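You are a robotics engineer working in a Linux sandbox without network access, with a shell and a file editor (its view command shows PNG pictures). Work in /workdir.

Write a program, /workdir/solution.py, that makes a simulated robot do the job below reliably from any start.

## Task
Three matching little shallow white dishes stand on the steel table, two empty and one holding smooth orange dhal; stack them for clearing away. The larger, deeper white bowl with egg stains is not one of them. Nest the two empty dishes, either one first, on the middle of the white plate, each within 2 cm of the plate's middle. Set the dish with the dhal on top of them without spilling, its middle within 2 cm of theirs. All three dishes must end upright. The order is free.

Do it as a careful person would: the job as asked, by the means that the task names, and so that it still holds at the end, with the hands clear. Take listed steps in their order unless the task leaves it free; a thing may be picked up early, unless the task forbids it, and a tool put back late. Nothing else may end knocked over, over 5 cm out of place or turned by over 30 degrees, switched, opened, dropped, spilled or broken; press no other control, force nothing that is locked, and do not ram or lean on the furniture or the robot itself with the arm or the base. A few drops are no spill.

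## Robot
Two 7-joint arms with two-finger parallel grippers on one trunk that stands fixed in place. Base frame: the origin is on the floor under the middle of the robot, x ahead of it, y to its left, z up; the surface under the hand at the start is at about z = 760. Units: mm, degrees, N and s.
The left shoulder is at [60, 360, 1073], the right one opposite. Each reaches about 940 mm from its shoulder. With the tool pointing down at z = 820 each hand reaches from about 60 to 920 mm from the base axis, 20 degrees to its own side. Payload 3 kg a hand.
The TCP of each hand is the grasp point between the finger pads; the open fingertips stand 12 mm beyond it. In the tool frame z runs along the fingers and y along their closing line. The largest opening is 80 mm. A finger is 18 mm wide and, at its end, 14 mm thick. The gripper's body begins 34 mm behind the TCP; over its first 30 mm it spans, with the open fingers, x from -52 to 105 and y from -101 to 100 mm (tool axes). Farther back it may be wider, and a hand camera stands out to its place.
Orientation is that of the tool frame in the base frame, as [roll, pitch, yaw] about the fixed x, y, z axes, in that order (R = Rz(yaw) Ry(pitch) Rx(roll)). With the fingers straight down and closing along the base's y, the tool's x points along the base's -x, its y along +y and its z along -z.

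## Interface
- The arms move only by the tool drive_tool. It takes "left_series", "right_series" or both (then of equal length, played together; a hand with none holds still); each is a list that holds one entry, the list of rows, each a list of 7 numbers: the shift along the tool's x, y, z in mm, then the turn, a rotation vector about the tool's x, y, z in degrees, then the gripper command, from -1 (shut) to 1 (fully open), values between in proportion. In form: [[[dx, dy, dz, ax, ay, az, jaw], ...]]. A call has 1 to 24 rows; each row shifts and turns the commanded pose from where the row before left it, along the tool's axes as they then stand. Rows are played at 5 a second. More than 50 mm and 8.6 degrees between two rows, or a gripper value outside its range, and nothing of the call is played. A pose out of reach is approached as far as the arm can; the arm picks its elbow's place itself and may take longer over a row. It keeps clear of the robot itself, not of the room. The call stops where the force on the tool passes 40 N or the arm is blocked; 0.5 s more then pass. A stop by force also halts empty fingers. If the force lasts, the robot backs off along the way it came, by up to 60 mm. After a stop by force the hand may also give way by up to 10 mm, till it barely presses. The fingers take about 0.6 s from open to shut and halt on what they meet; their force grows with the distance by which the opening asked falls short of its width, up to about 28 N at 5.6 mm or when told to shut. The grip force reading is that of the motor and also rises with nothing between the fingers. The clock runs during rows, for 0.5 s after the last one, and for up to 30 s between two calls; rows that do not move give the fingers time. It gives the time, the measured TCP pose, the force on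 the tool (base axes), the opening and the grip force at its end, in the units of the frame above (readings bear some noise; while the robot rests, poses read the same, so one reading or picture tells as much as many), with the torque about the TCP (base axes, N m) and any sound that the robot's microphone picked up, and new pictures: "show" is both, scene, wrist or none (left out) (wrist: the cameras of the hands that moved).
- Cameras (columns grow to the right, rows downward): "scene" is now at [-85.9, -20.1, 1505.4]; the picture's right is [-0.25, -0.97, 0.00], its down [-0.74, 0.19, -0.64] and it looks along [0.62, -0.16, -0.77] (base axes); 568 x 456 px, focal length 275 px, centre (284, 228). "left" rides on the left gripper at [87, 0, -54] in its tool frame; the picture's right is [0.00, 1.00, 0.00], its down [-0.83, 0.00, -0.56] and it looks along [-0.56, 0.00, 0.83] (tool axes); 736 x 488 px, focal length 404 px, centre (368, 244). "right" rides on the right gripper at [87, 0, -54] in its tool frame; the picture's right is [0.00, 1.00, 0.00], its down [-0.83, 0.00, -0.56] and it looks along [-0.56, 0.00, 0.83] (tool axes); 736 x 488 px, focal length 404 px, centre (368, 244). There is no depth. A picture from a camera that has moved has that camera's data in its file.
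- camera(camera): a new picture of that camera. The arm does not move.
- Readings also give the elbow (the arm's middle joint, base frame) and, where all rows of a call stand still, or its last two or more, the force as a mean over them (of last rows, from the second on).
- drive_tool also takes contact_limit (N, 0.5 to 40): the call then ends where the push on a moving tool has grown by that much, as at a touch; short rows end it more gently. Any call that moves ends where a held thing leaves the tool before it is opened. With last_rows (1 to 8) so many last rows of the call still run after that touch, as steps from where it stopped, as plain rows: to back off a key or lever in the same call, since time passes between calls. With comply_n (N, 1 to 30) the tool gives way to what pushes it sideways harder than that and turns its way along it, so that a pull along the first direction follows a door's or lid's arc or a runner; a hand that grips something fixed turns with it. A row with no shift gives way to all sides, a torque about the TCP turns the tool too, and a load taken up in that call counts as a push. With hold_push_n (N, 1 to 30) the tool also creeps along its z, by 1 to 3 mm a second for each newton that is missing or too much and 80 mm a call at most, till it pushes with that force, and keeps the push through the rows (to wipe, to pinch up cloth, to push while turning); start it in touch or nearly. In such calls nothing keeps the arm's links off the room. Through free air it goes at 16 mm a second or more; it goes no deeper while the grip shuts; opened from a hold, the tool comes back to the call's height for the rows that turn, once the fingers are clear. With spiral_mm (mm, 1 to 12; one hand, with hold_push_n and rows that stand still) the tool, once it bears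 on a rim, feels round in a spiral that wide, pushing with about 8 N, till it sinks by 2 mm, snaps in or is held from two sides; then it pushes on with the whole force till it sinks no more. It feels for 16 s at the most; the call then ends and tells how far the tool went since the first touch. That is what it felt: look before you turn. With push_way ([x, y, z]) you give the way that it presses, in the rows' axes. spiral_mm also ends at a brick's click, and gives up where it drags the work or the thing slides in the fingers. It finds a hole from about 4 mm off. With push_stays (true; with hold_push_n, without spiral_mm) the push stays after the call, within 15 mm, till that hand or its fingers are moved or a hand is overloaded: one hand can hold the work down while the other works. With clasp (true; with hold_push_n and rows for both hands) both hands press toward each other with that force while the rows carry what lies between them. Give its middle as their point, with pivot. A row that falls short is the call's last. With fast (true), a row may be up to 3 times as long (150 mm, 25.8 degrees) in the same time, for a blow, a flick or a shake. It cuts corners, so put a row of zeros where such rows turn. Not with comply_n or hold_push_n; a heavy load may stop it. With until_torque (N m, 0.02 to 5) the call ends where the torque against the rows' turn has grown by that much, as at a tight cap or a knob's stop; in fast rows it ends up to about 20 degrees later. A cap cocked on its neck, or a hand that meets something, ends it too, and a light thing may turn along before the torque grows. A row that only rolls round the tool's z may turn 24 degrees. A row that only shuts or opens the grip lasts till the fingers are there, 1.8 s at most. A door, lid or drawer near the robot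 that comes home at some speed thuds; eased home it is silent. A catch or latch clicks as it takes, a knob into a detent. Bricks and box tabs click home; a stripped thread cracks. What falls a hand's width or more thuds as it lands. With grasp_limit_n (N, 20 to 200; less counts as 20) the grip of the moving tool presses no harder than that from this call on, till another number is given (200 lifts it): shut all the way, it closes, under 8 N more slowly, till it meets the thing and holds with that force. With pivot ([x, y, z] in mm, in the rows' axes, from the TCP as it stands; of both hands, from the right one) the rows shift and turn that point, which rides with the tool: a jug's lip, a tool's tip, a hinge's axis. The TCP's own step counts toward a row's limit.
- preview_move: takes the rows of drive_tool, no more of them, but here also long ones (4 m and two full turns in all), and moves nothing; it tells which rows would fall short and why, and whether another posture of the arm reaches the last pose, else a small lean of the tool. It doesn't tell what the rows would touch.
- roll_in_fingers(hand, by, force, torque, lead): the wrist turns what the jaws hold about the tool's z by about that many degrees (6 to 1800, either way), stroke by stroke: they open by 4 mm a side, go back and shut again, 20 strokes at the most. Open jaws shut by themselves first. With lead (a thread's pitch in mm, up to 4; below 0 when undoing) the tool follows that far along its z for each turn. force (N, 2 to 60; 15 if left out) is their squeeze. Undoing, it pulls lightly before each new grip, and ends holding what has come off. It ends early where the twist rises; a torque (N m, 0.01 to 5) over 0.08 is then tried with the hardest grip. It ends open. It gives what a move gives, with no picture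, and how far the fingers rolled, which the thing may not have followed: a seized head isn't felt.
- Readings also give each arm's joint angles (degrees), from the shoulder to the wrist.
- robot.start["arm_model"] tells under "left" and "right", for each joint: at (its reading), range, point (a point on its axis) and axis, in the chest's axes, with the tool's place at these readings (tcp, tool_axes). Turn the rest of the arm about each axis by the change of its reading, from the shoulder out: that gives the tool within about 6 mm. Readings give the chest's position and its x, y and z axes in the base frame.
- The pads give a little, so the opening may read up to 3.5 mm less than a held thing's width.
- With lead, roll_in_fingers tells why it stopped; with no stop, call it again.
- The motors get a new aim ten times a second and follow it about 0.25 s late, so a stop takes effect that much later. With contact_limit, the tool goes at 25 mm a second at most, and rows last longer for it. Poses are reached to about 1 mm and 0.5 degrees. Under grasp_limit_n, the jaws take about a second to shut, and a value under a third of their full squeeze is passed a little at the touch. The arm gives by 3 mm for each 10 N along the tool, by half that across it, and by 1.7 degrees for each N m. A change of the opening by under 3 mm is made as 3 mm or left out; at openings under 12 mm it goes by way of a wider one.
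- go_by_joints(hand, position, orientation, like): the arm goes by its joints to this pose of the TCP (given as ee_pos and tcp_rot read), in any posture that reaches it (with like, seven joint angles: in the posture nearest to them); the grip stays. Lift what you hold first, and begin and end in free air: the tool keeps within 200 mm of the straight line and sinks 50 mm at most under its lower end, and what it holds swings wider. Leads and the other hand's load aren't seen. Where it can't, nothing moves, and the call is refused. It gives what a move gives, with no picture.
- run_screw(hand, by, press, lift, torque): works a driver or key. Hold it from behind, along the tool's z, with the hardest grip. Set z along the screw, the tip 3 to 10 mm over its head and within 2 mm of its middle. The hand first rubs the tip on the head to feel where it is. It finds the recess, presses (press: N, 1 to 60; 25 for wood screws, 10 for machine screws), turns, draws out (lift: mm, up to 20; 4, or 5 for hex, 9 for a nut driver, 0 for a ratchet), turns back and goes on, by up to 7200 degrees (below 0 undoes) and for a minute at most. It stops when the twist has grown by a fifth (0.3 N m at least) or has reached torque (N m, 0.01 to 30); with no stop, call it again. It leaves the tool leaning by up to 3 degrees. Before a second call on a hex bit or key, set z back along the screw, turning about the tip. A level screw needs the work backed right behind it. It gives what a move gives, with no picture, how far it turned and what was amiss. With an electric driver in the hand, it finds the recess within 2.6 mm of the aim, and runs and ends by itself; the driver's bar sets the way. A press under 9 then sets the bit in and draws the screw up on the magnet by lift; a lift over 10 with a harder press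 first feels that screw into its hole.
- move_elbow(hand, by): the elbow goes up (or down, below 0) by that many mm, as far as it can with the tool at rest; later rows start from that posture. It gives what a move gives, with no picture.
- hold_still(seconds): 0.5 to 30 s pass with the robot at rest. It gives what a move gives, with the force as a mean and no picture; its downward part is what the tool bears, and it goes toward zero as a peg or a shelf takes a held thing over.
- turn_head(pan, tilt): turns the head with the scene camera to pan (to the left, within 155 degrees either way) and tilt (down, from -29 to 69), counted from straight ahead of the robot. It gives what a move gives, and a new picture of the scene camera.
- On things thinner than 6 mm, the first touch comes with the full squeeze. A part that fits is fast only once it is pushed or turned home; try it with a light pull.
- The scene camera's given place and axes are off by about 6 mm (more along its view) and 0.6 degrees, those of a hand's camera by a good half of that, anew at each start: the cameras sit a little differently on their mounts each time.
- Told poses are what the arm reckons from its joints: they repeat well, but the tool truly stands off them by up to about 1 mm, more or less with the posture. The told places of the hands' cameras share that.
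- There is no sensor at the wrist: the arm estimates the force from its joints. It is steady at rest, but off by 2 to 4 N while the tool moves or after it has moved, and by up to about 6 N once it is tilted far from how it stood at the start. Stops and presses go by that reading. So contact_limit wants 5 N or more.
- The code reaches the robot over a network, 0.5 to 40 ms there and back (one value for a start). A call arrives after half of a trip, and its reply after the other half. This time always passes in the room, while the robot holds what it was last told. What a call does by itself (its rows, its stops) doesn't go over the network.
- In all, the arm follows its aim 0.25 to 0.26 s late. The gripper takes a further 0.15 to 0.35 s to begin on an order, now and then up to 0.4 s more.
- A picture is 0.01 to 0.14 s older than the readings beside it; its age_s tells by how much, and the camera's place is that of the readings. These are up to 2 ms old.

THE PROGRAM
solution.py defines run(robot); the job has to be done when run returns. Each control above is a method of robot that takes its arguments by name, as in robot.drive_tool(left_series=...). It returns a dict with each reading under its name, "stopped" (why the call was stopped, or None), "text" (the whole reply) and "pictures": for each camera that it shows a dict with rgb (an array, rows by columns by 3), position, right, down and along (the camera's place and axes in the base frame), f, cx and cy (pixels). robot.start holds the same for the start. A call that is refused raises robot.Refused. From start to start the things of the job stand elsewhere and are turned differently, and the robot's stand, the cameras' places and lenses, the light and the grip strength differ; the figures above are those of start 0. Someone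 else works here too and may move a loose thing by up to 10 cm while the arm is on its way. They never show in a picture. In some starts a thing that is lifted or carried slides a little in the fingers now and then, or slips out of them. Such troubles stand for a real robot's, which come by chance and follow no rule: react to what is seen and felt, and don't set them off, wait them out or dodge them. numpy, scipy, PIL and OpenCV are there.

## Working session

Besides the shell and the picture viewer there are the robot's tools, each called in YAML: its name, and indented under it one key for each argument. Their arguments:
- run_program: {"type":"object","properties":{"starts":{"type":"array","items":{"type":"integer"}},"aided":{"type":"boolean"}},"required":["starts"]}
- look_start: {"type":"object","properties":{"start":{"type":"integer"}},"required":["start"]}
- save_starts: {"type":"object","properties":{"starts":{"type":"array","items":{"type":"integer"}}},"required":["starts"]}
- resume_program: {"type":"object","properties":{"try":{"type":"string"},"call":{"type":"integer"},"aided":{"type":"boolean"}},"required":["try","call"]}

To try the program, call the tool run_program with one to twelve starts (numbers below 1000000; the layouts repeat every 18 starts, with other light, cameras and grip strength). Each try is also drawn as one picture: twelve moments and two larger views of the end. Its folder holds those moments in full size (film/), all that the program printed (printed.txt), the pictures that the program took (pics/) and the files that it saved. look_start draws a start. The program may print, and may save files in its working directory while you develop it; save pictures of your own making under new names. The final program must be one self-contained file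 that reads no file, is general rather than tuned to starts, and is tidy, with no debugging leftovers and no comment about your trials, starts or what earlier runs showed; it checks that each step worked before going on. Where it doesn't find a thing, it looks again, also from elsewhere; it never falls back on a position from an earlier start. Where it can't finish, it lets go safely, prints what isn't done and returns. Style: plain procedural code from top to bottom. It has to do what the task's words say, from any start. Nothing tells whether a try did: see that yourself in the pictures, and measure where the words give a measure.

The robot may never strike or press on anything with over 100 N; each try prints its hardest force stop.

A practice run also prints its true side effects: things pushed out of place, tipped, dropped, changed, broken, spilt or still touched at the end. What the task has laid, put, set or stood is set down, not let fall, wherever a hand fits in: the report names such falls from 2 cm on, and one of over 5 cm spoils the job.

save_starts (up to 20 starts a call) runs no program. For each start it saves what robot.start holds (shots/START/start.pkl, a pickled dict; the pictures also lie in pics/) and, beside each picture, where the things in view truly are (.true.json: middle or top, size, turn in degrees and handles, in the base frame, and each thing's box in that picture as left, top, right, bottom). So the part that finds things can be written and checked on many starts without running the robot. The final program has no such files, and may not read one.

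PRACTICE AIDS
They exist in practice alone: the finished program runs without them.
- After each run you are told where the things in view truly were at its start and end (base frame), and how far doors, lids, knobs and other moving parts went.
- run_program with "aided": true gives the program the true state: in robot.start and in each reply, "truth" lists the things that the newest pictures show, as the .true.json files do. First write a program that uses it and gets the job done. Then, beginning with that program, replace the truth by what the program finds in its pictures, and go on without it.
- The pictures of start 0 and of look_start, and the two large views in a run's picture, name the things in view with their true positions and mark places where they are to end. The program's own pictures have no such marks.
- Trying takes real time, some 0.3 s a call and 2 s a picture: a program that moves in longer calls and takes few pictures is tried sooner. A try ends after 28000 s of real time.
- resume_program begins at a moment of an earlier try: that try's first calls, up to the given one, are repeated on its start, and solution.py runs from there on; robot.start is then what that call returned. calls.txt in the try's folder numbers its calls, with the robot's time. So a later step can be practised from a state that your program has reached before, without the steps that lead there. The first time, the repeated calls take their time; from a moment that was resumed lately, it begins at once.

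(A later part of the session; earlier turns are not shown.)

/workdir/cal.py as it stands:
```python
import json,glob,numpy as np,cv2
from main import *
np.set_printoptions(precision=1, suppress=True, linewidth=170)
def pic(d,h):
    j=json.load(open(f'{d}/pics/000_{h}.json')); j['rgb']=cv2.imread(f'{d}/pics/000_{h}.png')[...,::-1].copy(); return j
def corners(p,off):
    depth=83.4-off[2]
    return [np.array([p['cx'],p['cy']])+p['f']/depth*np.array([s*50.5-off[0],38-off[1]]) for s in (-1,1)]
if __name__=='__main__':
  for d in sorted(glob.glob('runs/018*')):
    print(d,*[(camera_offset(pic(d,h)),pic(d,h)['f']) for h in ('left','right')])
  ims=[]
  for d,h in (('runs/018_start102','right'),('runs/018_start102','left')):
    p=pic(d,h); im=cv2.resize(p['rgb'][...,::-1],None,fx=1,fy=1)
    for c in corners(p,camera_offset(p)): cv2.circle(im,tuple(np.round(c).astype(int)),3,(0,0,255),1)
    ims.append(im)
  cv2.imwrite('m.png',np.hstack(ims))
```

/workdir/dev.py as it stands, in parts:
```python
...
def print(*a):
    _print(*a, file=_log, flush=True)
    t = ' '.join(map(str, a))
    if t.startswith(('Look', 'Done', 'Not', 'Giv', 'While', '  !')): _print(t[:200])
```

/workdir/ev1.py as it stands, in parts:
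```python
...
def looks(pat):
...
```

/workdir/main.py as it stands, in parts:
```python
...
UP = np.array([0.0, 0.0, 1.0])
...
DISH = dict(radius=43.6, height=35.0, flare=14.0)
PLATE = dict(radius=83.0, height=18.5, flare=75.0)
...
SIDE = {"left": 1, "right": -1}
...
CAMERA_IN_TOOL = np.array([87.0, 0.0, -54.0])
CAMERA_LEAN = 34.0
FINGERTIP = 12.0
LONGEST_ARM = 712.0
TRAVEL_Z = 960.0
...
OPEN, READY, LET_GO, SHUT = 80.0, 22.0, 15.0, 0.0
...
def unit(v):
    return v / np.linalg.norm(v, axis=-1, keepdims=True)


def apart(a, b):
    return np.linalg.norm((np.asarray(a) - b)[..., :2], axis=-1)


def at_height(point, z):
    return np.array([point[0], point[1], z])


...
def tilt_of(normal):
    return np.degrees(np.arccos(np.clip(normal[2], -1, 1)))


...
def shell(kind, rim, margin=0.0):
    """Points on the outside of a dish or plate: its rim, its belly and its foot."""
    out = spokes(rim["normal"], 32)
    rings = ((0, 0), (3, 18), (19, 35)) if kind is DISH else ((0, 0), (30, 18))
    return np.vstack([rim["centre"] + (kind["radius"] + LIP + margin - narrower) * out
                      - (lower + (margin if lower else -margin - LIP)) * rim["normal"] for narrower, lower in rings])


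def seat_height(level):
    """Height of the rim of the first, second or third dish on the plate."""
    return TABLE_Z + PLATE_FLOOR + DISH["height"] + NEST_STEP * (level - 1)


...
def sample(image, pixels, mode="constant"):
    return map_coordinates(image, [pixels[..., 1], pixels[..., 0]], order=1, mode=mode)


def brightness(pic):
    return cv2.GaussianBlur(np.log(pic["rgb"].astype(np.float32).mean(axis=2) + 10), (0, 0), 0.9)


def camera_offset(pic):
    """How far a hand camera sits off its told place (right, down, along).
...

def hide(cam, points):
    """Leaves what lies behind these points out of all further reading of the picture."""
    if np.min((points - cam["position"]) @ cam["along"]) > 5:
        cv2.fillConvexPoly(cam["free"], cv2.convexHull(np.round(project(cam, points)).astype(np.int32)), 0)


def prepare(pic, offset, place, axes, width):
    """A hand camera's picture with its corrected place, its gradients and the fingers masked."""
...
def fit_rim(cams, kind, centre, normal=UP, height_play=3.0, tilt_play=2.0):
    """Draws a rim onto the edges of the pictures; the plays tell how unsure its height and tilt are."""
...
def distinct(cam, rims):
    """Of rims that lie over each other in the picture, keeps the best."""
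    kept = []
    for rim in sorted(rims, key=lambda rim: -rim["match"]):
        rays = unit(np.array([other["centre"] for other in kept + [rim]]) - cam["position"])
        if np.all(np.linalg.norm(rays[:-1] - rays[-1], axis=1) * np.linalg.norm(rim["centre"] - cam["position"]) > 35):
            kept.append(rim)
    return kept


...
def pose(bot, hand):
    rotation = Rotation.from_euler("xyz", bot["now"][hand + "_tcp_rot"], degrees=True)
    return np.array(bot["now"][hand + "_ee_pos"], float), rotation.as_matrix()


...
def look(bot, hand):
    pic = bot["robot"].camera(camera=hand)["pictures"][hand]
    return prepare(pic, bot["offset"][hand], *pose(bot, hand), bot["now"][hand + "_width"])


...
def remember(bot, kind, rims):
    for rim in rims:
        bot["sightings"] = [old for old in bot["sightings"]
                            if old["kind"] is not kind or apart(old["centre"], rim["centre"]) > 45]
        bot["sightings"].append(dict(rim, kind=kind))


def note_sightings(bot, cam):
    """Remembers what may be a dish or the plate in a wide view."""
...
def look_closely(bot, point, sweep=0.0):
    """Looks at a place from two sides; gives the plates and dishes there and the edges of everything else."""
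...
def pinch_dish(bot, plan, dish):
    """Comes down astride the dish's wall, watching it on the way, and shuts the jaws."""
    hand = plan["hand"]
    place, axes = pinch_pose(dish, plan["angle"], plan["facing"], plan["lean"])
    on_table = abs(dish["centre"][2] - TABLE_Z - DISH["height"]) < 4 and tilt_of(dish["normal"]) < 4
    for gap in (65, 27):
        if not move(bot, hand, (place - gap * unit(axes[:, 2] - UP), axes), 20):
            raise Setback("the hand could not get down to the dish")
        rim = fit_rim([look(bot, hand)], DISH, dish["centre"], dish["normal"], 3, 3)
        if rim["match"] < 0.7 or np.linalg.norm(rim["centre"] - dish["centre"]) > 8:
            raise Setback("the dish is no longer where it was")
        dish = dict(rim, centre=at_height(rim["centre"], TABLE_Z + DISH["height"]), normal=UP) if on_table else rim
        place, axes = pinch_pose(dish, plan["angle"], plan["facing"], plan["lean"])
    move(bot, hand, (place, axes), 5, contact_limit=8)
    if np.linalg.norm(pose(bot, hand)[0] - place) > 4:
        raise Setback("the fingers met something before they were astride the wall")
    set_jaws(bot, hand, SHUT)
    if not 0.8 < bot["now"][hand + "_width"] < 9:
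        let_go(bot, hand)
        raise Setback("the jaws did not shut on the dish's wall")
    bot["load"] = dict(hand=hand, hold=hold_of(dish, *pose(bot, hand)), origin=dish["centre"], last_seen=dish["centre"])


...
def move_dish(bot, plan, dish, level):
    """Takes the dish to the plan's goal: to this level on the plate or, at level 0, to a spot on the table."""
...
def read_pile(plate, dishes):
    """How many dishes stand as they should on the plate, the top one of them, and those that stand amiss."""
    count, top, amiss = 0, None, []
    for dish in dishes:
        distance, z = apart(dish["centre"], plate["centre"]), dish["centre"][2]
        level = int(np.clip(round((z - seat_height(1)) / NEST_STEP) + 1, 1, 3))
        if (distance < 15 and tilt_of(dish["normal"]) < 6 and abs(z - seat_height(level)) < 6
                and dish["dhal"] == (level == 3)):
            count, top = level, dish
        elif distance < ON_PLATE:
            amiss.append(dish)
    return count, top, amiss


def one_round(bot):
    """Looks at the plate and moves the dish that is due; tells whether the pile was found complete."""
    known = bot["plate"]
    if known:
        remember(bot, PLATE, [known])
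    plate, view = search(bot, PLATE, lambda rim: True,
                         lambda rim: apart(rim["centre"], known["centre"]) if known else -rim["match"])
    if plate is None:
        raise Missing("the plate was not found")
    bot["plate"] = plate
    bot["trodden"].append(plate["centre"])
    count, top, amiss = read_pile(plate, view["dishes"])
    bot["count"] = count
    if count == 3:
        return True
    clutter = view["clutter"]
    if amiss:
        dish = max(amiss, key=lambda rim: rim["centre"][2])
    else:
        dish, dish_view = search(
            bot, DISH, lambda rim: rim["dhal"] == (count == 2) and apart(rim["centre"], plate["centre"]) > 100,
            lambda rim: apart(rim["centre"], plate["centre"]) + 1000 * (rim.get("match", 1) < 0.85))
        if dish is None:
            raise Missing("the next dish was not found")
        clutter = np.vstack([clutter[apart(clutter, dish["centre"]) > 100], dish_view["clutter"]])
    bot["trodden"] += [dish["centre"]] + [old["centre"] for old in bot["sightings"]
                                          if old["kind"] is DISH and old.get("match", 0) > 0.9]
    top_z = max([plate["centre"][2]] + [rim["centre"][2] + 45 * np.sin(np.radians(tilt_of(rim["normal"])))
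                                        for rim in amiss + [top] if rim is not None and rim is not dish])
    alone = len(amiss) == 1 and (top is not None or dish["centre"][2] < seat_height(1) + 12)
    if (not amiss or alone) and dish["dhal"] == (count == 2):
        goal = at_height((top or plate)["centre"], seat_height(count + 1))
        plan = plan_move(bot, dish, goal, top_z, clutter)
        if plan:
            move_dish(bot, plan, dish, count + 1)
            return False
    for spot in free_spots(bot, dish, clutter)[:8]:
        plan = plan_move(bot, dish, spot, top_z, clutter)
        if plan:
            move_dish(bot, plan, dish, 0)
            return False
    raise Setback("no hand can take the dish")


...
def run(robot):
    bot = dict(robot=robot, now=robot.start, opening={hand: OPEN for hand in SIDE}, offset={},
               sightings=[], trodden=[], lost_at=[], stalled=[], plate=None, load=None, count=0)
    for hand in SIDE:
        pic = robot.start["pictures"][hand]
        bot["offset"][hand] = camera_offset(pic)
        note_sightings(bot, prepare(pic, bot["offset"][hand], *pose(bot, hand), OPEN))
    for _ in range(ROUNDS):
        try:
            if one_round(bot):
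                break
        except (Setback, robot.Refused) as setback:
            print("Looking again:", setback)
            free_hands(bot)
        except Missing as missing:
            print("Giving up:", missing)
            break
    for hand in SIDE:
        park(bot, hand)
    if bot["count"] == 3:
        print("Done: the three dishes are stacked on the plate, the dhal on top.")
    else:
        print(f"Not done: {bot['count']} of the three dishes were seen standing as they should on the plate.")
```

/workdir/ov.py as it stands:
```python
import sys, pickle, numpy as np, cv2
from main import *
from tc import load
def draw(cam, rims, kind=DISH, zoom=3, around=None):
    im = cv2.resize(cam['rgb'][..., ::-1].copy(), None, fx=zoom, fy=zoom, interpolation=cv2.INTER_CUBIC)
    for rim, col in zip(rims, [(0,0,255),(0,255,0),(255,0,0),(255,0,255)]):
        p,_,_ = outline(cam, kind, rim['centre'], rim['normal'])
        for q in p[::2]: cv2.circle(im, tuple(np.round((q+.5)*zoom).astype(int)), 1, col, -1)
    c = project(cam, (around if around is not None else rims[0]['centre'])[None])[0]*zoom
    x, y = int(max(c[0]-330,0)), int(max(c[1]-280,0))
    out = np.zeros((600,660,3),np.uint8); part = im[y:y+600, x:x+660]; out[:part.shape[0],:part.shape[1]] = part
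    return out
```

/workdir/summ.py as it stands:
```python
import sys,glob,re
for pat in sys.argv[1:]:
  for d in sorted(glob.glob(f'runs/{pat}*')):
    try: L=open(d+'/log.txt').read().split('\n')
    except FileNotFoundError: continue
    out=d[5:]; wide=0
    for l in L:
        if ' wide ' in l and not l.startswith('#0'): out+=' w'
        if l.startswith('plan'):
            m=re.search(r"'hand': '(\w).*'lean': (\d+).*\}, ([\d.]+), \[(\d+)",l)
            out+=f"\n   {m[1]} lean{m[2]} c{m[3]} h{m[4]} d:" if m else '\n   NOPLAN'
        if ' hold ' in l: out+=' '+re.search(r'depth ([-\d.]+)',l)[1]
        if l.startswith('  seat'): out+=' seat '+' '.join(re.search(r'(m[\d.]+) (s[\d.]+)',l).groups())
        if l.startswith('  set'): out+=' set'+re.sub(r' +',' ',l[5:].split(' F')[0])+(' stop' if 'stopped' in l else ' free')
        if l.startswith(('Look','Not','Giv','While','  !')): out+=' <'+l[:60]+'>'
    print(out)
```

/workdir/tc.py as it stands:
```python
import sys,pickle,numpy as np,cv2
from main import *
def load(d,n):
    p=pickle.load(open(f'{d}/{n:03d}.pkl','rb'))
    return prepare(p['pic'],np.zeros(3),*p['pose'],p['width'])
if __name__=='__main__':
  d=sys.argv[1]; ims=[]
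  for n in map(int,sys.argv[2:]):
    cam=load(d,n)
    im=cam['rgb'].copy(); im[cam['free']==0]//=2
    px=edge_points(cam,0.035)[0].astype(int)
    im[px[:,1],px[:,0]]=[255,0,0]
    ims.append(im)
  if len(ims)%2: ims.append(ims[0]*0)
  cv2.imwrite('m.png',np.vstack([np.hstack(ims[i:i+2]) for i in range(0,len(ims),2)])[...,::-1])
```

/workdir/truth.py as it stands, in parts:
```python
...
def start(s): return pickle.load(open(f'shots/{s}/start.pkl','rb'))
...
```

```bash
cd /workdir && python3 - <<'EOF'
from cal import *
import pickle,os
np.set_printoptions(precision=2, suppress=True, linewidth=170)
for d in ('runs/018_start102','runs/018_start101'):
  off={h:camera_offset(pic(d,h)) for h in SIDE}
  for h in SIDE:
    L=[]
    for f in sorted(glob.glob(d+'/*.pkl')):
        p=pickle.load(open(f,'rb'))
        if p['hand']!=h: continue
        c=p['pic']; pl,ax=p['pose']
        L.append(ax.T@(c['position']-off[h]@np.array([c['right'],c['down'],c['along']])-pl))
    print(d,h,np.min(L,0),np.max(L,0),len(L))
for s in sorted(map(int,os.listdir('shots'))):
    st=pickle.load(open(f'shots/{s}/start.pkl','rb')); o=f'{s}: '; odd=s>99
    for h in SIDE:
        p=st['pictures'][h]; pl,ax=pose(dict(now=st),h)
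        t=ax.T@(np.array(p['position'])-pl)
        o+=f"{t} | "; odd|=np.abs(t-[87,0,-53.5]).max()>1.8
    if odd: print(o)
EOF
```

```text
runs/018_start102 left [ 85.99  -0.45 -53.34] [ 87.11   0.52 -52.54] 45
runs/018_start102 right [ 83.07  -0.7  -49.02] [ 85.25   0.99 -48.18] 76
runs/018_start101 left [ 86.11  -0.32 -53.18] [ 87.15   0.67 -52.66] 17
runs/018_start101 right [ 86.23  -0.23 -54.21] [ 87.73   1.1  -53.39] 28
4: [ 88.3  -0.1 -51.6] | [ 87.2   0.7 -53.5] | 
22: [ 84.3   -0.25 -49.8 ] | [ 87.2   1.1 -53.9] | 
102: [ 86.2   0.3 -52.7] | [ 85.    0.4 -48.5] | 
120: [ 86.8    0.05 -53.  ] | [ 85.99  -0.51 -53.75] | 
138: [ 85.5    0.05 -52.  ] | [ 87.29  -0.16 -53.85] | 
```

```bash
cd /workdir && cat > ev3.py <<'EOF'
from cal import *
from ev1 import looks
import pickle,os
from multiprocessing import Pool
np.set_printoptions(precision=2, suppress=True, linewidth=170)
PL={100:(695,-33),101:(751,-101),102:(780,0),103:(730,-100),104:(671,-26),105:(730,0),106:(800,-61),107:(780,-100),108:(720,0),109:(762,-96),110:(599,-12),111:(726,-54)}
def one(s):
    d=f'runs/018_start{s}'; off={h:camera_offset(pic(d,h)) for h in SIDE}; out=[]
    for _,n,pt,P,D in list(looks(d[5:]))[:8]:
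        ps=[pickle.load(open(f'{d}/{k:03d}.pkl','rb')) for k in (n-1,n)]
        for mode in (0,1):
            cams=[]
            for p in ps:
                c=prepare(p['pic'],np.zeros(3),*p['pose'],p['width'])
                if mode: 
                    pl,ax=p['pose']; c['position']=pl+ax@[86.6,0,-53.4]+off[p['hand']]@np.array([c['right'],c['down'],c['along']])
                cams.append(c)
            for c,t,m,sn,dh in D:
                zs=np.array([795]) if not P or apart(P[0][0],c)>60 else np.array([801,821,841])
                z=zs[np.abs(c[2]+(3 if s==102 else 0)-zs).argmin()]
                r=fit_rim(cams,DISH,at_height(c,z),UP,15,15)
                out.append((s,mode,0,p['hand']=='left',np.nan,np.nan,r['centre'][2]-z,r['match']))
                for cam in cams: hide(cam,shell(DISH,r,3))
            if P and apart(P[0][0],pt)<50:
                r=fit_rim(cams,PLATE,np.array([*PL[s],780.]),UP,15,2)
                out.append((s,mode,1,p['hand']=='left',*(r['centre']-[*PL[s],778.5]),r['match']))
    return out
if __name__=='__main__':
    A=np.array(sum(Pool(6).map(one,PL),[]),float)
    for kind in (0,1):
      for left in (0,1):
        for mode in (0,1):
            B=A[(A[:,1]==mode)&(A[:,2]==kind)&(A[:,0]!=102)&(A[:,3]==left)][:,4:]
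            print('DP'[kind],'RL'[left],mode,len(B),B.mean(0),B.std(0), B[:,3].min())
    print(A[(A[:,0]==102)&(A[:,3]==0)])
    p=[pickle.load(open(f,'rb')) for f in sorted(glob.glob('runs/018_start101/*.pkl'))]
    np.set_printoptions(precision=4)
    for q in p[:8]: print(q['hand'],q['pose'][1].T@q['pic']['along'],q['pose'][1].T@q['pic']['right'])
EOF
python3 ev3.py
```

```text
D R 0 46 [ nan  nan 0.53 0.99] [ nan  nan 1.2  0.02] 0.9194541967394807
D R 1 46 [ nan  nan 0.14 0.99] [ nan  nan 1.25 0.02] 0.9246569285892052
D L 0 23 [  nan   nan -0.91  0.99] [ nan  nan 1.18 0.02] 0.9365650374189753
D L 1 23 [  nan   nan -0.47  0.99] [ nan  nan 1.13 0.02] 0.9419088332926687
P R 0 39 [-0.49 -0.64  3.45  0.99] [1.04 1.13 0.97 0.01] 0.9628359408839848
P R 1 39 [-0.27 -0.87  3.08  0.99] [0.83 0.55 1.01 0.01] 0.9591623308335728
P L 0 4 [-1.   -0.65  2.42  0.97] [0.18 0.36 0.47 0.02] 0.943637817847551
P L 1 4 [-1.21 -0.24  3.03  0.97] [0.12 0.35 0.77 0.02] 0.9365079365079365
[[102.     0.     1.     0.    -0.51   0.14  -2.65   0.97]
 [102.     1.     1.     0.    -1.21  -0.87   1.6    0.98]
 [102.     0.     0.     0.      nan    nan  -2.29   1.  ]
 [102.     0.     0.     0.      nan    nan  -3.58   0.99]
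 [102.     0.     1.     0.     0.66  -0.02  -2.65   0.97]
 [102.     1.     0.     0.      nan    nan   0.54   1.  ]
 [102.     1.     0.     0.      nan    nan  -0.55   0.99]
 [102.     1.     1.     0.     0.    -1.21   1.47   0.97]
 [102.     0.     0.     0.      nan    nan  -2.75   0.72]
 [102.     0.     1.     0.     0.64  -0.14  -2.5    0.98]
 [102.     1.     0.     0.      nan    nan  -2.15   0.97]
 [102.     1.     1.     0.    -0.07  -1.23   1.62   0.98]
 [102.     0.     0.     0.      nan    nan  -3.56   1.  ]
 [102.     1.     0.     0.      nan    nan   0.21   1.  ]
 [102.     0.     0.     0.      nan    nan  -7.76   0.66]
 [102.     0.     1.     0.     0.53  -0.18  -2.65   1.  ]
 [102.     1.     0.     0.      nan    nan  -6.2    0.86]
 [102.     1.     1.     0.    -0.25  -1.31   1.68   0.99]]
right [-0.5623  0.0006  0.8269] [-0.0008  1.     -0.0012]
right [-0.5633  0.0005  0.8263] [-0.0013  1.     -0.0015]
left [-0.5618  0.0003  0.8273] [-0.0006  0.9999 -0.0008]
left [-0.5622  0.0008  0.827 ] [-0.001   1.0001 -0.0016]
left [-0.5612 -0.0015  0.8277] [-0.0011  0.9999  0.001 ]
left [-0.5609 -0.0004  0.8279] [-0.0003  1.      0.0002]
left [-0.5612 -0.0012  0.8276] [-0.0017  1.      0.0003]
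right [-0.5631  0.0009  0.8264] [-0.0003  1.     -0.0012]
```

```bash
cd /workdir && python3 summ.py 018_start100 018_start101 018_start103 018_start110 018_start111; grep -n "seat\|set " runs/018_start100/log.txt | cut -c1-170; grep -n "CAMERA_IN_TOOL\|offset" main.py
```

```text
018_start100
   r lean14 c1.7 h16 d: 16.9 13.0 12.7 seat m0.98 s0.47 set True [-0.6 -0.2 2. ] stop
   l lean14 c1.4 h16 d: 12.2 6.1 <Looking again: the dish slid in the fingers> set True [-0.3 -0.5 -0.4] stop
   l lean14 c0.2 h16 d: 13.3 12.5 14.0 seat m0.98 s0.44 set True [ 0.3 -0.3 -0.3] stop w
   l lean14 c1.2 h16 d: 12.7 11.8 13.2 seat m0.93 s0.42 set True [ 0.6 0.1 -0.4] stop
018_start101
   l lean14 c1.2 h16 d: 14.6 14.6 14.6 seat m0.98 s0.49 set True [ 0.5 -0.6 -0.5] stop
   l lean14 c1.4 h16 d: 15.5 15.7 15.7 seat m0.81 s0.44 set True [ 1.2 -0.1 1.5] stop
   r lean14 c3.9 h16 d: 16.2 5.3 <Looking again: the dish slid in the fingers> set True [-0.2 -0.4 -0.5] stop
   r lean14 c0.0 h16 d: 11.4 10.7 10.4 seat m0.87 s0.42 set True [0.3 1. 0.9] stop
018_start103
   l lean14 c3.4 h16 d: 16.5 -1.1 <Looking again: the dish slid in the fingers> set True [ 0. 0. -0.5] free
   l lean14 c1.1 h16 d: 15.5 14.7 14.6 seat m1.00 s0.32 set True [ 0.7 0. -0.2] stop w
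   l lean14 c1.5 h16 d: 15.5 14.3 14.3 seat m0.75 s0.42 set True [-0. -0.6 0.4] stop
   r lean14 c1.8 h16 d: 16.3 16.0 17.0 seat m0.83 s0.44 set True [ 0.5 -0.2 1.9] stop
018_start110
   l lean14 c1.5 h16 d: 13.5 12.5 13.2 seat m0.98 s0.48 set True [ 0.5 0.2 -0.8] stop w w w w w
   r lean14 c2.6 h16 d: 15.3 14.3 14.2 seat m0.93 s0.42 set True [0.7 0.7 0.1] stop
   l lean14 c1.0 h16 d: 13.6 11.4 11.9 seat m0.73 s0.47 set True [ 0.7 -0.6 -1.7] stop
018_start111
   l lean14 c0.0 h16 d: 12.3 12.1 14.9 seat m1.00 s0.35 set True [ 0.3 -0.9 0.2] stop w
   l lean14 c1.4 h16 d: 15.6 2.9 <Looking again: the dish slid in the fingers> set stop
   r lean14 c0.0 h16 d: 15.1 15.5 15.8 seat m0.97 s0.41 set True [0.1 0.5 1.1] stop w w
   l lean14 c0.7 h16 d: 13.8 13.8 14.3 seat m0.95 s0.40 set True [-0.1 0.2 -0.2] stop
11:  seat [696.4 -32.9 780.1]/1 m0.98 s0.47 expected [696.  -33.7 801. ]
12:  set True [-0.6 -0.2  2. ] F [-0.1, -1.1, 0.3] stopped in row 6 (ri
20:  set True [-0.3 -0.5 -0.4] F [3.3, -0.4, 0.4] stopped in row 9 (le
29:  seat [694.3 -27.2 801.2]/0 m0.98 s0.44 expected [696.  -27.3 821. ]
30:  set True [ 0.3 -0.3 -0.3] F [3.0, -1.5, 0.5] stopped in row 8 (le
40:  seat [694.  -26.7 821.4]/0 m0.93 s0.42 expected [695.2 -26.1 841. ]
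41:  set True [ 0.6  0.1 -0.4] F [2.5, 0.3, -1.1] stopped in row 8 (le
27:CAMERA_IN_TOOL = np.array([87.0, 0.0, -54.0])
134:def camera_offset(pic):
165:def prepare(pic, offset, place, axes, width):
168:    cam["position"] += offset @ np.array([cam["right"], cam["down"], cam["along"]])
215:    offsets = window[:, None] * steps
216:    at = pixels[:, None] + offsets[..., None] * across[:, None]
223:    return offsets[rows, best], strength[rows, best] * (np.abs(steps[best]) < 1)
448:    return eye - axes @ CAMERA_IN_TOOL, axes
464:    return prepare(pic, bot["offset"][hand], *pose(bot, hand), bot["now"][hand + "_width"])
949:    bot = dict(robot=robot, now=robot.start, opening={hand: OPEN for hand in SIDE}, offset={},
953:        bot["offset"][hand] = camera_offset(pic)
954:        note_sightings(bot, prepare(pic, bot["offset"][hand], *pose(bot, hand), OPEN))
```

```bash
cd /workdir && cp main.py main_v3.py && python3 - <<'EOF'
s = open('main.py').read()
def rep(a, b):
    global s
    assert s.count(a) == 1, (s.count(a), a)
    s = s.replace(a, b)
a = s.index('def camera_offset(pic):'); b = s.index('def hide(cam, points):')
s = s[:a] + '''def camera_place(pic, axes):
    """Where a hand camera truly sits in the tool's frame.

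    With the jaws wide open, the corner where each black pad meets its grey carrier has a known place.
    """
    view = np.array([pic["right"], pic["down"], pic["along"]]) @ axes
    light = brightness(pic)
    middle = np.array([pic["cx"], pic["cy"]])
    shifts = np.stack(np.meshgrid(np.arange(-75.0, 76), np.arange(-65.0, 66)), axis=-1)
    corners = []
    for side in (-1, 1):
        aside, below, ahead = view @ (PAD_CORNER * [1, side, 1] - CAMERA_IN_TOOL)
        guess = middle + pic["f"] / ahead * np.array([aside, below])
        score = 0
        for start, way in (((0, 0), (-34, -56)), ((-4, 0), (-30, 45))):
            across = 2 * unit(np.array([abs(way[1]) * side, -way[0] * np.sign(way[1])], float))
            for t in np.linspace(0.15, 0.8, 10):
                at = guess + shifts + (np.array(start) + t * np.array(way)) * [side, 1]
                step = sample(light, at + across, "nearest") - sample(light, at - across, "nearest")
                score = score + np.minimum(step, 1.2)
        corners.append(guess + shifts.reshape(-1, 2)[cv2.GaussianBlur(score, (0, 0), 1.2).argmax()])
    depth = pic["f"] * 2 * PAD_CORNER[1] / (corners[1][0] - corners[0][0])
    between = ((corners[0] + corners[1]) / 2 - middle) * depth / pic["f"]
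    return PAD_CORNER * [1, 0, 1] - np.array([*between, depth]) @ view


''' + s[b:]
rep('''CAMERA_LEAN = 34.0
''', '''CAMERA_LEAN = 34.0
PAD_CORNER = np.array([8.3, 50.5, -5.8])
''')
rep('''def prepare(pic, offset, place, axes, width):
    """A hand camera's picture with its corrected place, its gradients and the fingers masked."""
    cam = dict(pic, **{key: np.array(pic[key], float) for key in ("position", "right", "down", "along")})
    cam["position"] += offset @ np.array([cam["right"], cam["down"], cam["along"]])
''', '''def prepare(pic, mount, place, axes, width):
    """A hand camera's picture with its true place, its gradients and the fingers masked."""
    cam = dict(pic, **{key: np.array(pic[key], float) for key in ("right", "down", "along")})
    cam["position"] = place + axes @ mount
''')
rep('''prepare(pic, bot["offset"][hand], *pose(bot, hand), bot["now"]''', '''prepare(pic, bot["mount"][hand], *pose(bot, hand), bot["now"]''')
rep('''offset={},''', '''mount={},''')
rep('''        bot["offset"][hand] = camera_offset(pic)
        note_sightings(bot, prepare(pic, bot["offset"][hand], *pose(bot, hand), OPEN))
''', '''        bot["mount"][hand] = camera_place(pic, pose(bot, hand)[1])
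        note_sightings(bot, prepare(pic, bot["mount"][hand], *pose(bot, hand), OPEN))
''')
rep('''    """Of rims that lie over each other in the picture, keeps the best."""
    kept = []
    for rim in sorted(rims, key=lambda rim: -rim["match"]):
''', '''    """Of rims that lie over each other in the picture, keeps the best; in doubt, the more level one."""
    kept = []
    for rim in sorted(rims, key=lambda rim: 0.003 * tilt_of(rim["normal"]) - rim["match"]):
''')
rep('''        rim = fit_rim([look(bot, hand)], DISH, dish["centre"], dish["normal"], 3, 3)
        if rim["match"] < 0.7 or np.linalg.norm(rim["centre"] - dish["centre"]) > 8:
''', '''        play = 3 if on_table else 6
        rim = fit_rim([look(bot, hand)], DISH, dish["centre"], dish["normal"], play, play)
        if rim["match"] < 0.7 or np.linalg.norm(rim["centre"] - dish["centre"]) > 5 + play:
''')
s = s.replace('''        play = 3 if on_table else 6
        rim = fit_rim([look(bot, hand)], DISH, dish["centre"], dish["normal"], play, play)
        if rim["match"] < 0.7 or np.linalg.norm(rim["centre"] - dish["centre"]) > 5 + play:
''', '''        rim = fit_rim([look(bot, hand)], DISH, dish["centre"], dish["normal"], doubt, doubt)
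        if rim["match"] < 0.7 or np.linalg.norm(rim["centre"] - dish["centre"]) > 5 + doubt:
''')
rep('''    for gap in (65, 27):
''', '''    doubt = 3 if on_table else 6
    for gap in (65, 27):
''')
open('main.py', 'w').write(s)
t = open('tc.py').read().replace("return prepare(p['pic'],np.zeros(3),*p['pose'],p['width'])", "pl,ax=p['pose']; return prepare(p['pic'],ax.T@(p['pic']['position']-pl),pl,ax,p['width'])")
open('tc.py','w').write(t)
EOF
python3 - <<'EOF'
import main, main_v3, pickle, os, numpy as np
np.set_printoptions(precision=1, suppress=True, linewidth=170)
D=[];M=[]
for s in sorted(map(int,os.listdir('shots'))):
    st=pickle.load(open(f'shots/{s}/start.pkl','rb'))
    for h in main.SIDE:
        p=st['pictures'][h]; pl,ax=main.pose(dict(now=st),h)
        new=main.camera_place(p,ax); old=np.array([86.6,0,-53.4])+main_v3.camera_offset(p)@np.array([p['right'],p['down'],p['along']])@ax
        D.append(new-old); M.append(new)
        if np.abs(new-old).max()>0.6: print(s,h,new,old)
print(np.mean(D,0),np.std(D,0),np.mean(M,0),np.std(M,0),np.min(M,0),np.max(M,0))
EOF
```

```text
[ 0.  0. -0.] [0.1 0.1 0.1] [ 86.9   0.2 -54. ] [2.6 1.7 3.6] [ 79.1  -4.5 -63.6] [ 93.    4.5 -44.7]
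```

```bash
cd /workdir && python3 - <<'EOF'
s = open('main.py').read()
def rep(a, b):
    global s
    assert s.count(a) == 1, (s.count(a), a)
    s = s.replace(a, b)
rep('''tilt_of(dish["normal"]) < 6 and abs(z - seat_height(level)) < 6''', '''tilt_of(dish["normal"]) < 7 and abs(z - seat_height(level)) < 8''')
rep('''def one_round(bot):
    """Looks at the plate and moves the dish that is due; tells whether the pile was found complete."""
    known = bot["plate"]
''', '''def inspect_plate(bot):
    """Finds the plate and gives the view of it; unless that shows what the hands left there, it looks twice."""
    known = bot["plate"]
''')
rep('''    bot["trodden"].append(plate["centre"])
    count, top, amiss = read_pile(plate, view["dishes"])
    bot["count"] = count
''', '''    bot["trodden"].append(plate["centre"])

    def as_left(view):
        count, _, amiss = read_pile(plate, view["dishes"])
        return count == bot["laid"] and not amiss

    if not as_left(view):
        view = max(view, look_closely(bot, plate["centre"], -30.0),
                   key=lambda view: (as_left(view), sum(dish["match"] for dish in view["dishes"])))
        remember(bot, PLATE, [plate])
        remember(bot, DISH, view["dishes"])
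    return plate, view


def one_round(bot):
    """Looks at the plate and moves the dish that is due; tells whether the pile was found complete."""
    plate, view = inspect_plate(bot)
    count, top, amiss = read_pile(plate, view["dishes"])
    bot["count"] = bot["laid"] = count
''')
rep('''            move_dish(bot, plan, dish, count + 1)
''', '''            move_dish(bot, plan, dish, count + 1)
            bot["laid"] = count + 1
''')
rep('''load=None, count=0)''', '''load=None, count=0, laid=0)''')
open('main.py', 'w').write(s)
EOF
sed -n '/^def inspect_plate/,$p' main.py; cat main.py dev.py > solution.py
```

```text
def inspect_plate(bot):
    """Finds the plate and gives the view of it; unless that shows what the hands left there, it looks twice."""
    known = bot["plate"]
    if known:
        remember(bot, PLATE, [known])
    plate, view = search(bot, PLATE, lambda rim: True,
                         lambda rim: apart(rim["centre"], known["centre"]) if known else -rim["match"])
    if plate is None:
        raise Missing("the plate was not found")
    bot["plate"] = plate
    bot["trodden"].append(plate["centre"])

    def as_left(view):
        count, _, amiss = read_pile(plate, view["dishes"])
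        return count == bot["laid"] and not amiss

    if not as_left(view):
        view = max(view, look_closely(bot, plate["centre"], -30.0),
                   key=lambda view: (as_left(view), sum(dish["match"] for dish in view["dishes"])))
        remember(bot, PLATE, [plate])
        remember(bot, DISH, view["dishes"])
    return plate, view


def one_round(bot):
    """Looks at the plate and moves the dish that is due; tells whether the pile was found complete."""
    plate, view = inspect_plate(bot)
    count, top, amiss = read_pile(plate, view["dishes"])
    bot["count"] = bot["laid"] = count
    if count == 3:
        return True
    clutter = view["clutter"]
    if amiss:
        dish = max(amiss, key=lambda rim: rim["centre"][2])
    else:
        dish, dish_view = search(
            bot, DISH, lambda rim: rim["dhal"] == (count == 2) and apart(rim["centre"], plate["centre"]) > 100,
            lambda rim: apart(rim["centre"], plate["centre"]) + 1000 * (rim.get("match", 1) < 0.85))
        if dish is None:
            raise Missing("the next dish was not found")
        clutter = np.vstack([clutter[apart(clutter, dish["centre"]) > 100], dish_view["clutter"]])
    bot["trodden"] += [dish["centre"]] + [old["centre"] for old in bot["sightings"]
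                                          if old["kind"] is DISH and old.get("match", 0) > 0.9]
    top_z = max([plate["centre"][2]] + [rim["centre"][2] + 45 * np.sin(np.radians(tilt_of(rim["normal"])))
                                        for rim in amiss + [top] if rim is not None and rim is not dish])
    alone = len(amiss) == 1 and (top is not None or dish["centre"][2] < seat_height(1) + 12)
    if (not amiss or alone) and dish["dhal"] == (count == 2):
        goal = at_height((top or plate)["centre"], seat_height(count + 1))
        plan = plan_move(bot, dish, goal, top_z, clutter)
        if plan:
            move_dish(bot, plan, dish, count + 1)
            bot["laid"] = count + 1
            return False
    for spot in free_spots(bot, dish, clutter)[:8]:
        plan = plan_move(bot, dish, spot, top_z, clutter)
        if plan:
            move_dish(bot, plan, dish, 0)
            return False
    raise Setback("no hand can take the dish")


def free_hands(bot):
    """Stands a dish that is still held down safely and lifts both hands clear."""
    try:
        if bot["load"]:
            put_back(bot)
    except (Setback, bot["robot"].Refused) as setback:
        print("While putting the dish back:", setback)
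    if bot["load"]:
        set_down(bot, at_height(held_rim(bot)["centre"], TABLE_Z + DISH["height"]))
        let_go(bot, bot["load"]["hand"])
    for hand in SIDE:
        rise(bot, hand)


def run(robot):
    bot = dict(robot=robot, now=robot.start, opening={hand: OPEN for hand in SIDE}, mount={},
               sightings=[], trodden=[], lost_at=[], stalled=[], plate=None, load=None, count=0, laid=0)
    for hand in SIDE:
        pic = robot.start["pictures"][hand]
        bot["mount"][hand] = camera_place(pic, pose(bot, hand)[1])
        note_sightings(bot, prepare(pic, bot["mount"][hand], *pose(bot, hand), OPEN))
    for _ in range(ROUNDS):
        try:
            if one_round(bot):
                break
        except (Setback, robot.Refused) as setback:
            print("Looking again:", setback)
            free_hands(bot)
        except Missing as missing:
            print("Giving up:", missing)
            break
    for hand in SIDE:
        park(bot, hand)
    if bot["count"] == 3:
        print("Done: the three dishes are stacked on the plate, the dhal on top.")
    else:
        print(f"Not done: {bot['count']} of the three dishes were seen standing as they should on the plate.")
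```

run_program:
  starts: [102,22,138,112,113,114]

```text
start 102: the program ran to its end; ended at 226 s after 157 calls; force stops 0; side effects: none; picture: runs/020_start102/film.png
truly, at the start (base frame, mm): dhal dish middle [884.0, 187.0, 778.0], turned -93.0 degrees; used plate middle [780.0, 0.0, 770.0], turned -90.0 degrees; dhal dish middle [587.0, 98.0, 778.0], turned -155.0 degrees; dhal dish middle [584.0, -310.0, 778.0], turned 65.0 degrees; steel turner middle [600.0, -550.0, 770.0], turned -90.0 degrees; oil brush middle [800.0, -295.0, 766.0], turned -78.0 degrees; egg middle [554.0, 562.0, 856.0], turned 1.0 degrees; dough crumb middle [720.0, 365.0, 761.0], turned -90.0 degrees; egg middle [613.0, 594.0, 820.0], turned 135.0 degrees; egg middle [584.0, 620.0, 840.0], turned -20.0 degrees
truly, at the end (base frame, mm): dhal dish middle [782.0, -13.0, 804.0], turned -87.0 degrees; used plate middle [778.0, -4.0, 770.0], turned -89.0 degrees; dhal dish middle [781.0, -13.0, 784.0], turned -124.0 degrees; dhal dish middle [781.0, -12.0, 824.0], turned 65.0 degrees; egg middle [554.0, 562.0, 856.0], turned 1.0 degrees; egg middle [584.0, 620.0, 840.0], turned -20.0 degrees; egg middle [613.0, 594.0, 820.0], turned 135.0 degrees; steel turner middle [600.0, -550.0, 770.0], turned -90.0 degrees; egg middle [649.0, 531.0, 785.0], turned 173.0 degrees; egg middle [615.0, 659.0, 820.0], turned -18.0 degrees; steel basin middle [654.0, 611.0, 822.0], turned -90.0 degrees
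  !play left [744.1   5.4 847.2] goal [738.   -6.9 834.6] stopped in row 8 (left hand): the held thing left the tool; the commanded pose is now the measured one [24.1, 53.2, 5.0, 71.6, -6.2, 50.4, -74
Looking again: the dish slipped out of the fingers
Looking again: the dish slid in the fingers
Done: the three dishes are stacked on the plate, the dhal on top.

start 22: the program ran to its end; ended at 156 s after 107 calls; force stops 0; side effects: none; picture: runs/020_start22/film.png
truly, at the start (base frame, mm): dhal dish middle [776.0, 135.0, 778.0], turned 35.0 degrees; used plate middle [754.0, -73.0, 770.0], turned 2.0 degrees; dhal dish middle [574.0, 119.0, 778.0], turned -37.0 degrees; dhal dish middle [537.0, -54.0, 778.0], turned -140.0 degrees; egg middle [504.0, 512.0, 856.0], turned 1.0 degrees; egg middle [524.0, 493.0, 820.0], turned -7.0 degrees; dough crumb middle [670.0, 315.0, 761.0], turned -90.0 degrees; egg middle [599.0, 481.0, 785.0], turned 173.0 degrees; dough crumb middle [691.0, 314.0, 761.0], turned -90.0 degrees; egg middle [641.0, 469.0, 785.0], turned 87.0 degrees; egg middle [562.0, 544.0, 820.0], turned 135.0 degrees; egg middle [579.0, 523.0, 785.0], turned 149.0 degrees; egg middle [534.0, 571.0, 840.0], turned -20.0 degrees; egg middle [627.0, 519.0, 786.0], turned -135.0 degrees; steel basin middle [604.0, 561.0, 822.0], turned -90.0 degrees; egg middle [678.0, 510.0, 785.0], turned 119.0 degrees
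truly, at the end (base frame, mm): dhal dish middle [754.0, -71.0, 804.0], turned 34.0 degrees; used plate middle [754.0, -73.0, 770.0], turned 2.0 degrees; dhal dish middle [755.0, -72.0, 784.0], turned -66.0 degrees; dhal dish middle [755.0, -73.0, 824.0], turned -95.0 degrees; egg middle [504.0, 512.0, 856.0], turned 1.0 degrees; egg middle [534.0, 571.0, 840.0], turned -20.0 degrees; egg middle [562.0, 544.0, 820.0], turned 135.0 degrees; egg middle [522.0, 633.0, 826.0], turned 90.0 degrees; steel turner middle [550.0, -600.0, 770.0], turned -90.0 degrees; steel basin middle [604.0, 561.0, 822.0], turned -90.0 degrees; egg middle [559.0, 659.0, 827.0], turned 163.0 degrees; egg middle [627.0, 519.0, 786.0], turned -135.0 degrees; egg middle [611.0, 629.0, 822.0], turned 93.0 degrees; egg middle [610.0, 670.0, 838.0], turned -32.0 degrees; egg middle [658.0, 551.0, 785.0], turned 64.0 degrees
Done: the three dishes are stacked on the plate, the dhal on top.

start 138: the program ran to its end; ended at 189 s after 126 calls; force stops 0; side effects: none; picture: runs/020_start138/film.png
truly, at the start (base frame, mm): dhal dish middle [884.0, 187.0, 778.0], turned -93.0 degrees; used plate middle [780.0, 0.0, 770.0], turned -90.0 degrees; dhal dish middle [587.0, 98.0, 778.0], turned -155.0 degrees; dhal dish middle [584.0, -310.0, 778.0], turned 65.0 degrees; dough crumb middle [720.0, 365.0, 761.0], turned -90.0 degrees; dough crumb middle [741.0, 364.0, 761.0], turned -90.0 degrees; egg middle [554.0, 562.0, 856.0], turned 1.0 degrees; fried crumb middle [795.0, 421.0, 761.0], turned -90.0 degrees; egg middle [613.0, 594.0, 820.0], turned 135.0 degrees; egg middle [677.0, 569.0, 786.0], turned -135.0 degrees; egg middle [584.0, 620.0, 840.0], turned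 -20.0 degrees; egg middle [728.0, 560.0, 785.0], turned 119.0 degrees; steel basin middle [654.0, 611.0, 822.0], turned -90.0 degrees; blue paper slip middle [836.0, 485.0, 760.0], its own corners [[829.0, 515.0, 760.0], [818.0, 459.0, 760.0], [843.0, 455.0, 760.0], [854.0, 511.0, 760.0]], 100% lying open; egg middle [708.0, 601.0, 785.0], turned 64.0 degrees; square steel pan middle [890.0, 476.0, 810.0], turned -124.0 degrees
truly, at the end (base frame, mm): dhal dish middle [781.0, -1.0, 784.0], turned -109.0 degrees; used plate middle [780.0, 0.0, 770.0], turned -90.0 degrees; dhal dish middle [781.0, -2.0, 804.0], turned -170.0 degrees; dhal dish middle [781.0, -3.0, 824.0], turned 66.0 degrees; egg middle [554.0, 562.0, 856.0], turned 1.0 degrees; egg middle [584.0, 620.0, 840.0], turned -20.0 degrees; egg middle [613.0, 594.0, 820.0], turned 135.0 degrees; steel turner middle [600.0, -550.0, 770.0], turned -90.0 degrees; egg middle [649.0, 531.0, 785.0], turned 173.0 degrees; egg middle [615.0, 659.0, 820.0], turned -18.0 degrees; steel basin middle [654.0, 611.0, 822.0], turned -90.0 degrees
Looking again: the dish is no longer where it was
Done: the three dishes are stacked on the plate, the dhal on top.

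start 112: the program ran to its end; ended at 198 s after 128 calls; force stops 0; side effects: none; picture: runs/020_start112/film.png
truly, at the start (base frame, mm): dhal dish middle [776.0, 135.0, 778.0], turned 35.0 degrees; used plate middle [754.0, -73.0, 770.0], turned 2.0 degrees; dhal dish middle [574.0, 119.0, 778.0], turned -37.0 degrees; dhal dish middle [537.0, -54.0, 778.0], turned -140.0 degrees; egg middle [504.0, 512.0, 856.0], turned 1.0 degrees; egg middle [524.0, 493.0, 820.0], turned -7.0 degrees; dough crumb middle [670.0, 315.0, 761.0], turned -90.0 degrees; egg middle [599.0, 481.0, 785.0], turned 173.0 degrees; egg middle [641.0, 469.0, 785.0], turned 87.0 degrees; egg middle [562.0, 544.0, 820.0], turned 135.0 degrees; egg middle [534.0, 571.0, 840.0], turned -20.0 degrees; egg middle [579.0, 523.0, 785.0], turned 149.0 degrees; egg middle [627.0, 519.0, 786.0], turned -135.0 degrees; steel basin middle [604.0, 561.0, 822.0], turned -90.0 degrees; egg middle [678.0, 510.0, 785.0], turned 119.0 degrees; egg middle [603.0, 564.0, 786.0], turned 80.0 degrees
truly, at the end (base frame, mm): dhal dish middle [753.0, -74.0, 784.0], turned 51.0 degrees; used plate middle [754.0, -73.0, 770.0], turned 2.0 degrees; dhal dish middle [753.0, -74.0, 804.0], turned -23.0 degrees; dhal dish middle [753.0, -75.0, 824.0], turned -111.0 degrees; egg middle [504.0, 512.0, 856.0], turned 1.0 degrees; egg middle [534.0, 571.0, 840.0], turned -20.0 degrees; egg middle [562.0, 544.0, 820.0], turned 135.0 degrees; egg middle [522.0, 633.0, 826.0], turned 90.0 degrees; steel turner middle [550.0, -600.0, 770.0], turned -90.0 degrees; steel basin middle [604.0, 561.0, 822.0], turned -90.0 degrees; egg middle [559.0, 659.0, 827.0], turned 163.0 degrees; egg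 middle [627.0, 519.0, 786.0], turned -135.0 degrees; egg middle [611.0, 629.0, 822.0], turned 93.0 degrees; egg middle [610.0, 670.0, 838.0], turned -32.0 degrees; egg middle [658.0, 551.0, 785.0], turned 64.0 degrees
Looking again: the dish is no longer where it was
Done: the three dishes are stacked on the plate, the dhal on top.

start 113: the program ran to its end; ended at 166 s after 109 calls; force stops 0; side effects: none; picture: runs/020_start113/film.png
truly, at the start (base frame, mm): dhal dish middle [785.0, 150.0, 778.0], turned 99.0 degrees; used plate middle [715.0, -138.0, 770.0], turned 88.0 degrees; dhal dish middle [537.0, 63.0, 778.0], turned 23.0 degrees; dhal dish middle [515.0, -222.0, 778.0], turned 19.0 degrees; oil brush middle [750.0, -345.0, 766.0], turned -78.0 degrees; dough crumb middle [670.0, 315.0, 761.0], turned -90.0 degrees; egg middle [504.0, 512.0, 856.0], turned 1.0 degrees; egg middle [524.0, 493.0, 820.0], turned -7.0 degrees; egg middle [641.0, 469.0, 785.0], turned 87.0 degrees; egg middle [599.0, 481.0, 785.0], turned 173.0 degrees; egg middle [552.0, 481.0, 785.0], turned -166.0 degrees; egg middle [562.0, 544.0, 820.0], turned 135.0 degrees; egg middle [534.0, 571.0, 840.0], turned -20.0 degrees; egg middle [627.0, 519.0, 786.0], turned -135.0 degrees; egg middle [579.0, 523.0, 785.0], turned 149.0 degrees; egg middle [678.0, 510.0, 785.0], turned 119.0 degrees
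truly, at the end (base frame, mm): dhal dish middle [715.0, -137.0, 804.0], turned 69.0 degrees; used plate middle [715.0, -138.0, 770.0], turned 88.0 degrees; dhal dish middle [716.0, -137.0, 784.0], turned 25.0 degrees; dhal dish middle [715.0, -139.0, 824.0], turned 49.0 degrees; egg middle [504.0, 512.0, 856.0], turned 1.0 degrees; egg middle [534.0, 571.0, 840.0], turned -20.0 degrees; egg middle [562.0, 544.0, 820.0], turned 135.0 degrees; steel turner middle [550.0, -600.0, 770.0], turned -90.0 degrees; egg middle [565.0, 609.0, 820.0], turned -18.0 degrees; steel basin middle [604.0, 561.0, 822.0], turned -90.0 degrees; egg middle [559.0, 659.0, 827.0], turned 163.0 degrees; egg middle [603.0, 564.0, 786.0], turned 80.0 degrees; egg middle [627.0, 519.0, 786.0], turned -135.0 degrees; egg middle [611.0, 629.0, 822.0], turned 93.0 degrees; egg middle [610.0, 670.0, 838.0], turned -32.0 degrees
Done: the three dishes are stacked on the plate, the dhal on top.

start 114: the program ran to its end; ended at 141 s after 101 calls; force stops 0; side effects: none; picture: runs/020_start114/film.png
truly, at the start (base frame, mm): dhal dish middle [759.0, 72.0, 778.0], turned -140.0 degrees; used plate middle [740.0, -144.0, 770.0], turned 114.0 degrees; dhal dish middle [519.0, -7.0, 778.0], turned 29.0 degrees; dhal dish middle [495.0, -385.0, 778.0], turned -8.0 degrees; dough crumb middle [670.0, 265.0, 761.0], turned -90.0 degrees; dough crumb middle [691.0, 264.0, 761.0], turned -90.0 degrees; egg middle [504.0, 462.0, 856.0], turned 1.0 degrees; egg middle [562.0, 494.0, 820.0], turned 135.0 degrees; egg middle [627.0, 469.0, 786.0], turned -135.0 degrees; egg middle [534.0, 521.0, 840.0], turned -20.0 degrees; egg middle [678.0, 460.0, 785.0], turned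 119.0 degrees; steel basin middle [604.0, 511.0, 822.0], turned -90.0 degrees; blue paper slip middle [786.0, 385.0, 760.0], its own corners [[779.0, 415.0, 760.0], [768.0, 359.0, 760.0], [793.0, 355.0, 760.0], [804.0, 411.0, 760.0]], 100% lying open; egg middle [603.0, 514.0, 786.0], turned 80.0 degrees; egg middle [658.0, 501.0, 785.0], turned 64.0 degrees; square steel pan middle [840.0, 376.0, 810.0], turned -124.0 degrees
truly, at the end (base frame, mm): dhal dish middle [739.0, -144.0, 784.0], turned -126.0 degrees; used plate middle [740.0, -144.0, 770.0], turned 114.0 degrees; dhal dish middle [738.0, -146.0, 804.0], turned 30.0 degrees; dhal dish middle [738.0, -146.0, 824.0], turned 39.0 degrees; egg middle [504.0, 462.0, 856.0], turned 1.0 degrees; egg middle [534.0, 521.0, 840.0], turned -20.0 degrees; egg middle [562.0, 494.0, 820.0], turned 135.0 degrees; egg middle [522.0, 583.0, 826.0], turned 90.0 degrees; egg middle [565.0, 559.0, 820.0], turned -18.0 degrees; egg middle [559.0, 609.0, 827.0], turned 163.0 degrees; egg middle [579.0, 473.0, 785.0], turned 149.0 degrees; steel basin middle [604.0, 511.0, 822.0], turned -90.0 degrees; egg middle [599.0, 431.0, 785.0], turned 173.0 degrees; steel turner middle [550.0, -650.0, 770.0], turned -90.0 degrees; egg middle [611.0, 579.0, 822.0], turned 93.0 degrees; egg middle [603.0, 514.0, 786.0], turned 80.0 degrees
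Done: the three dishes are stacked on the plate, the dhal on top.
```

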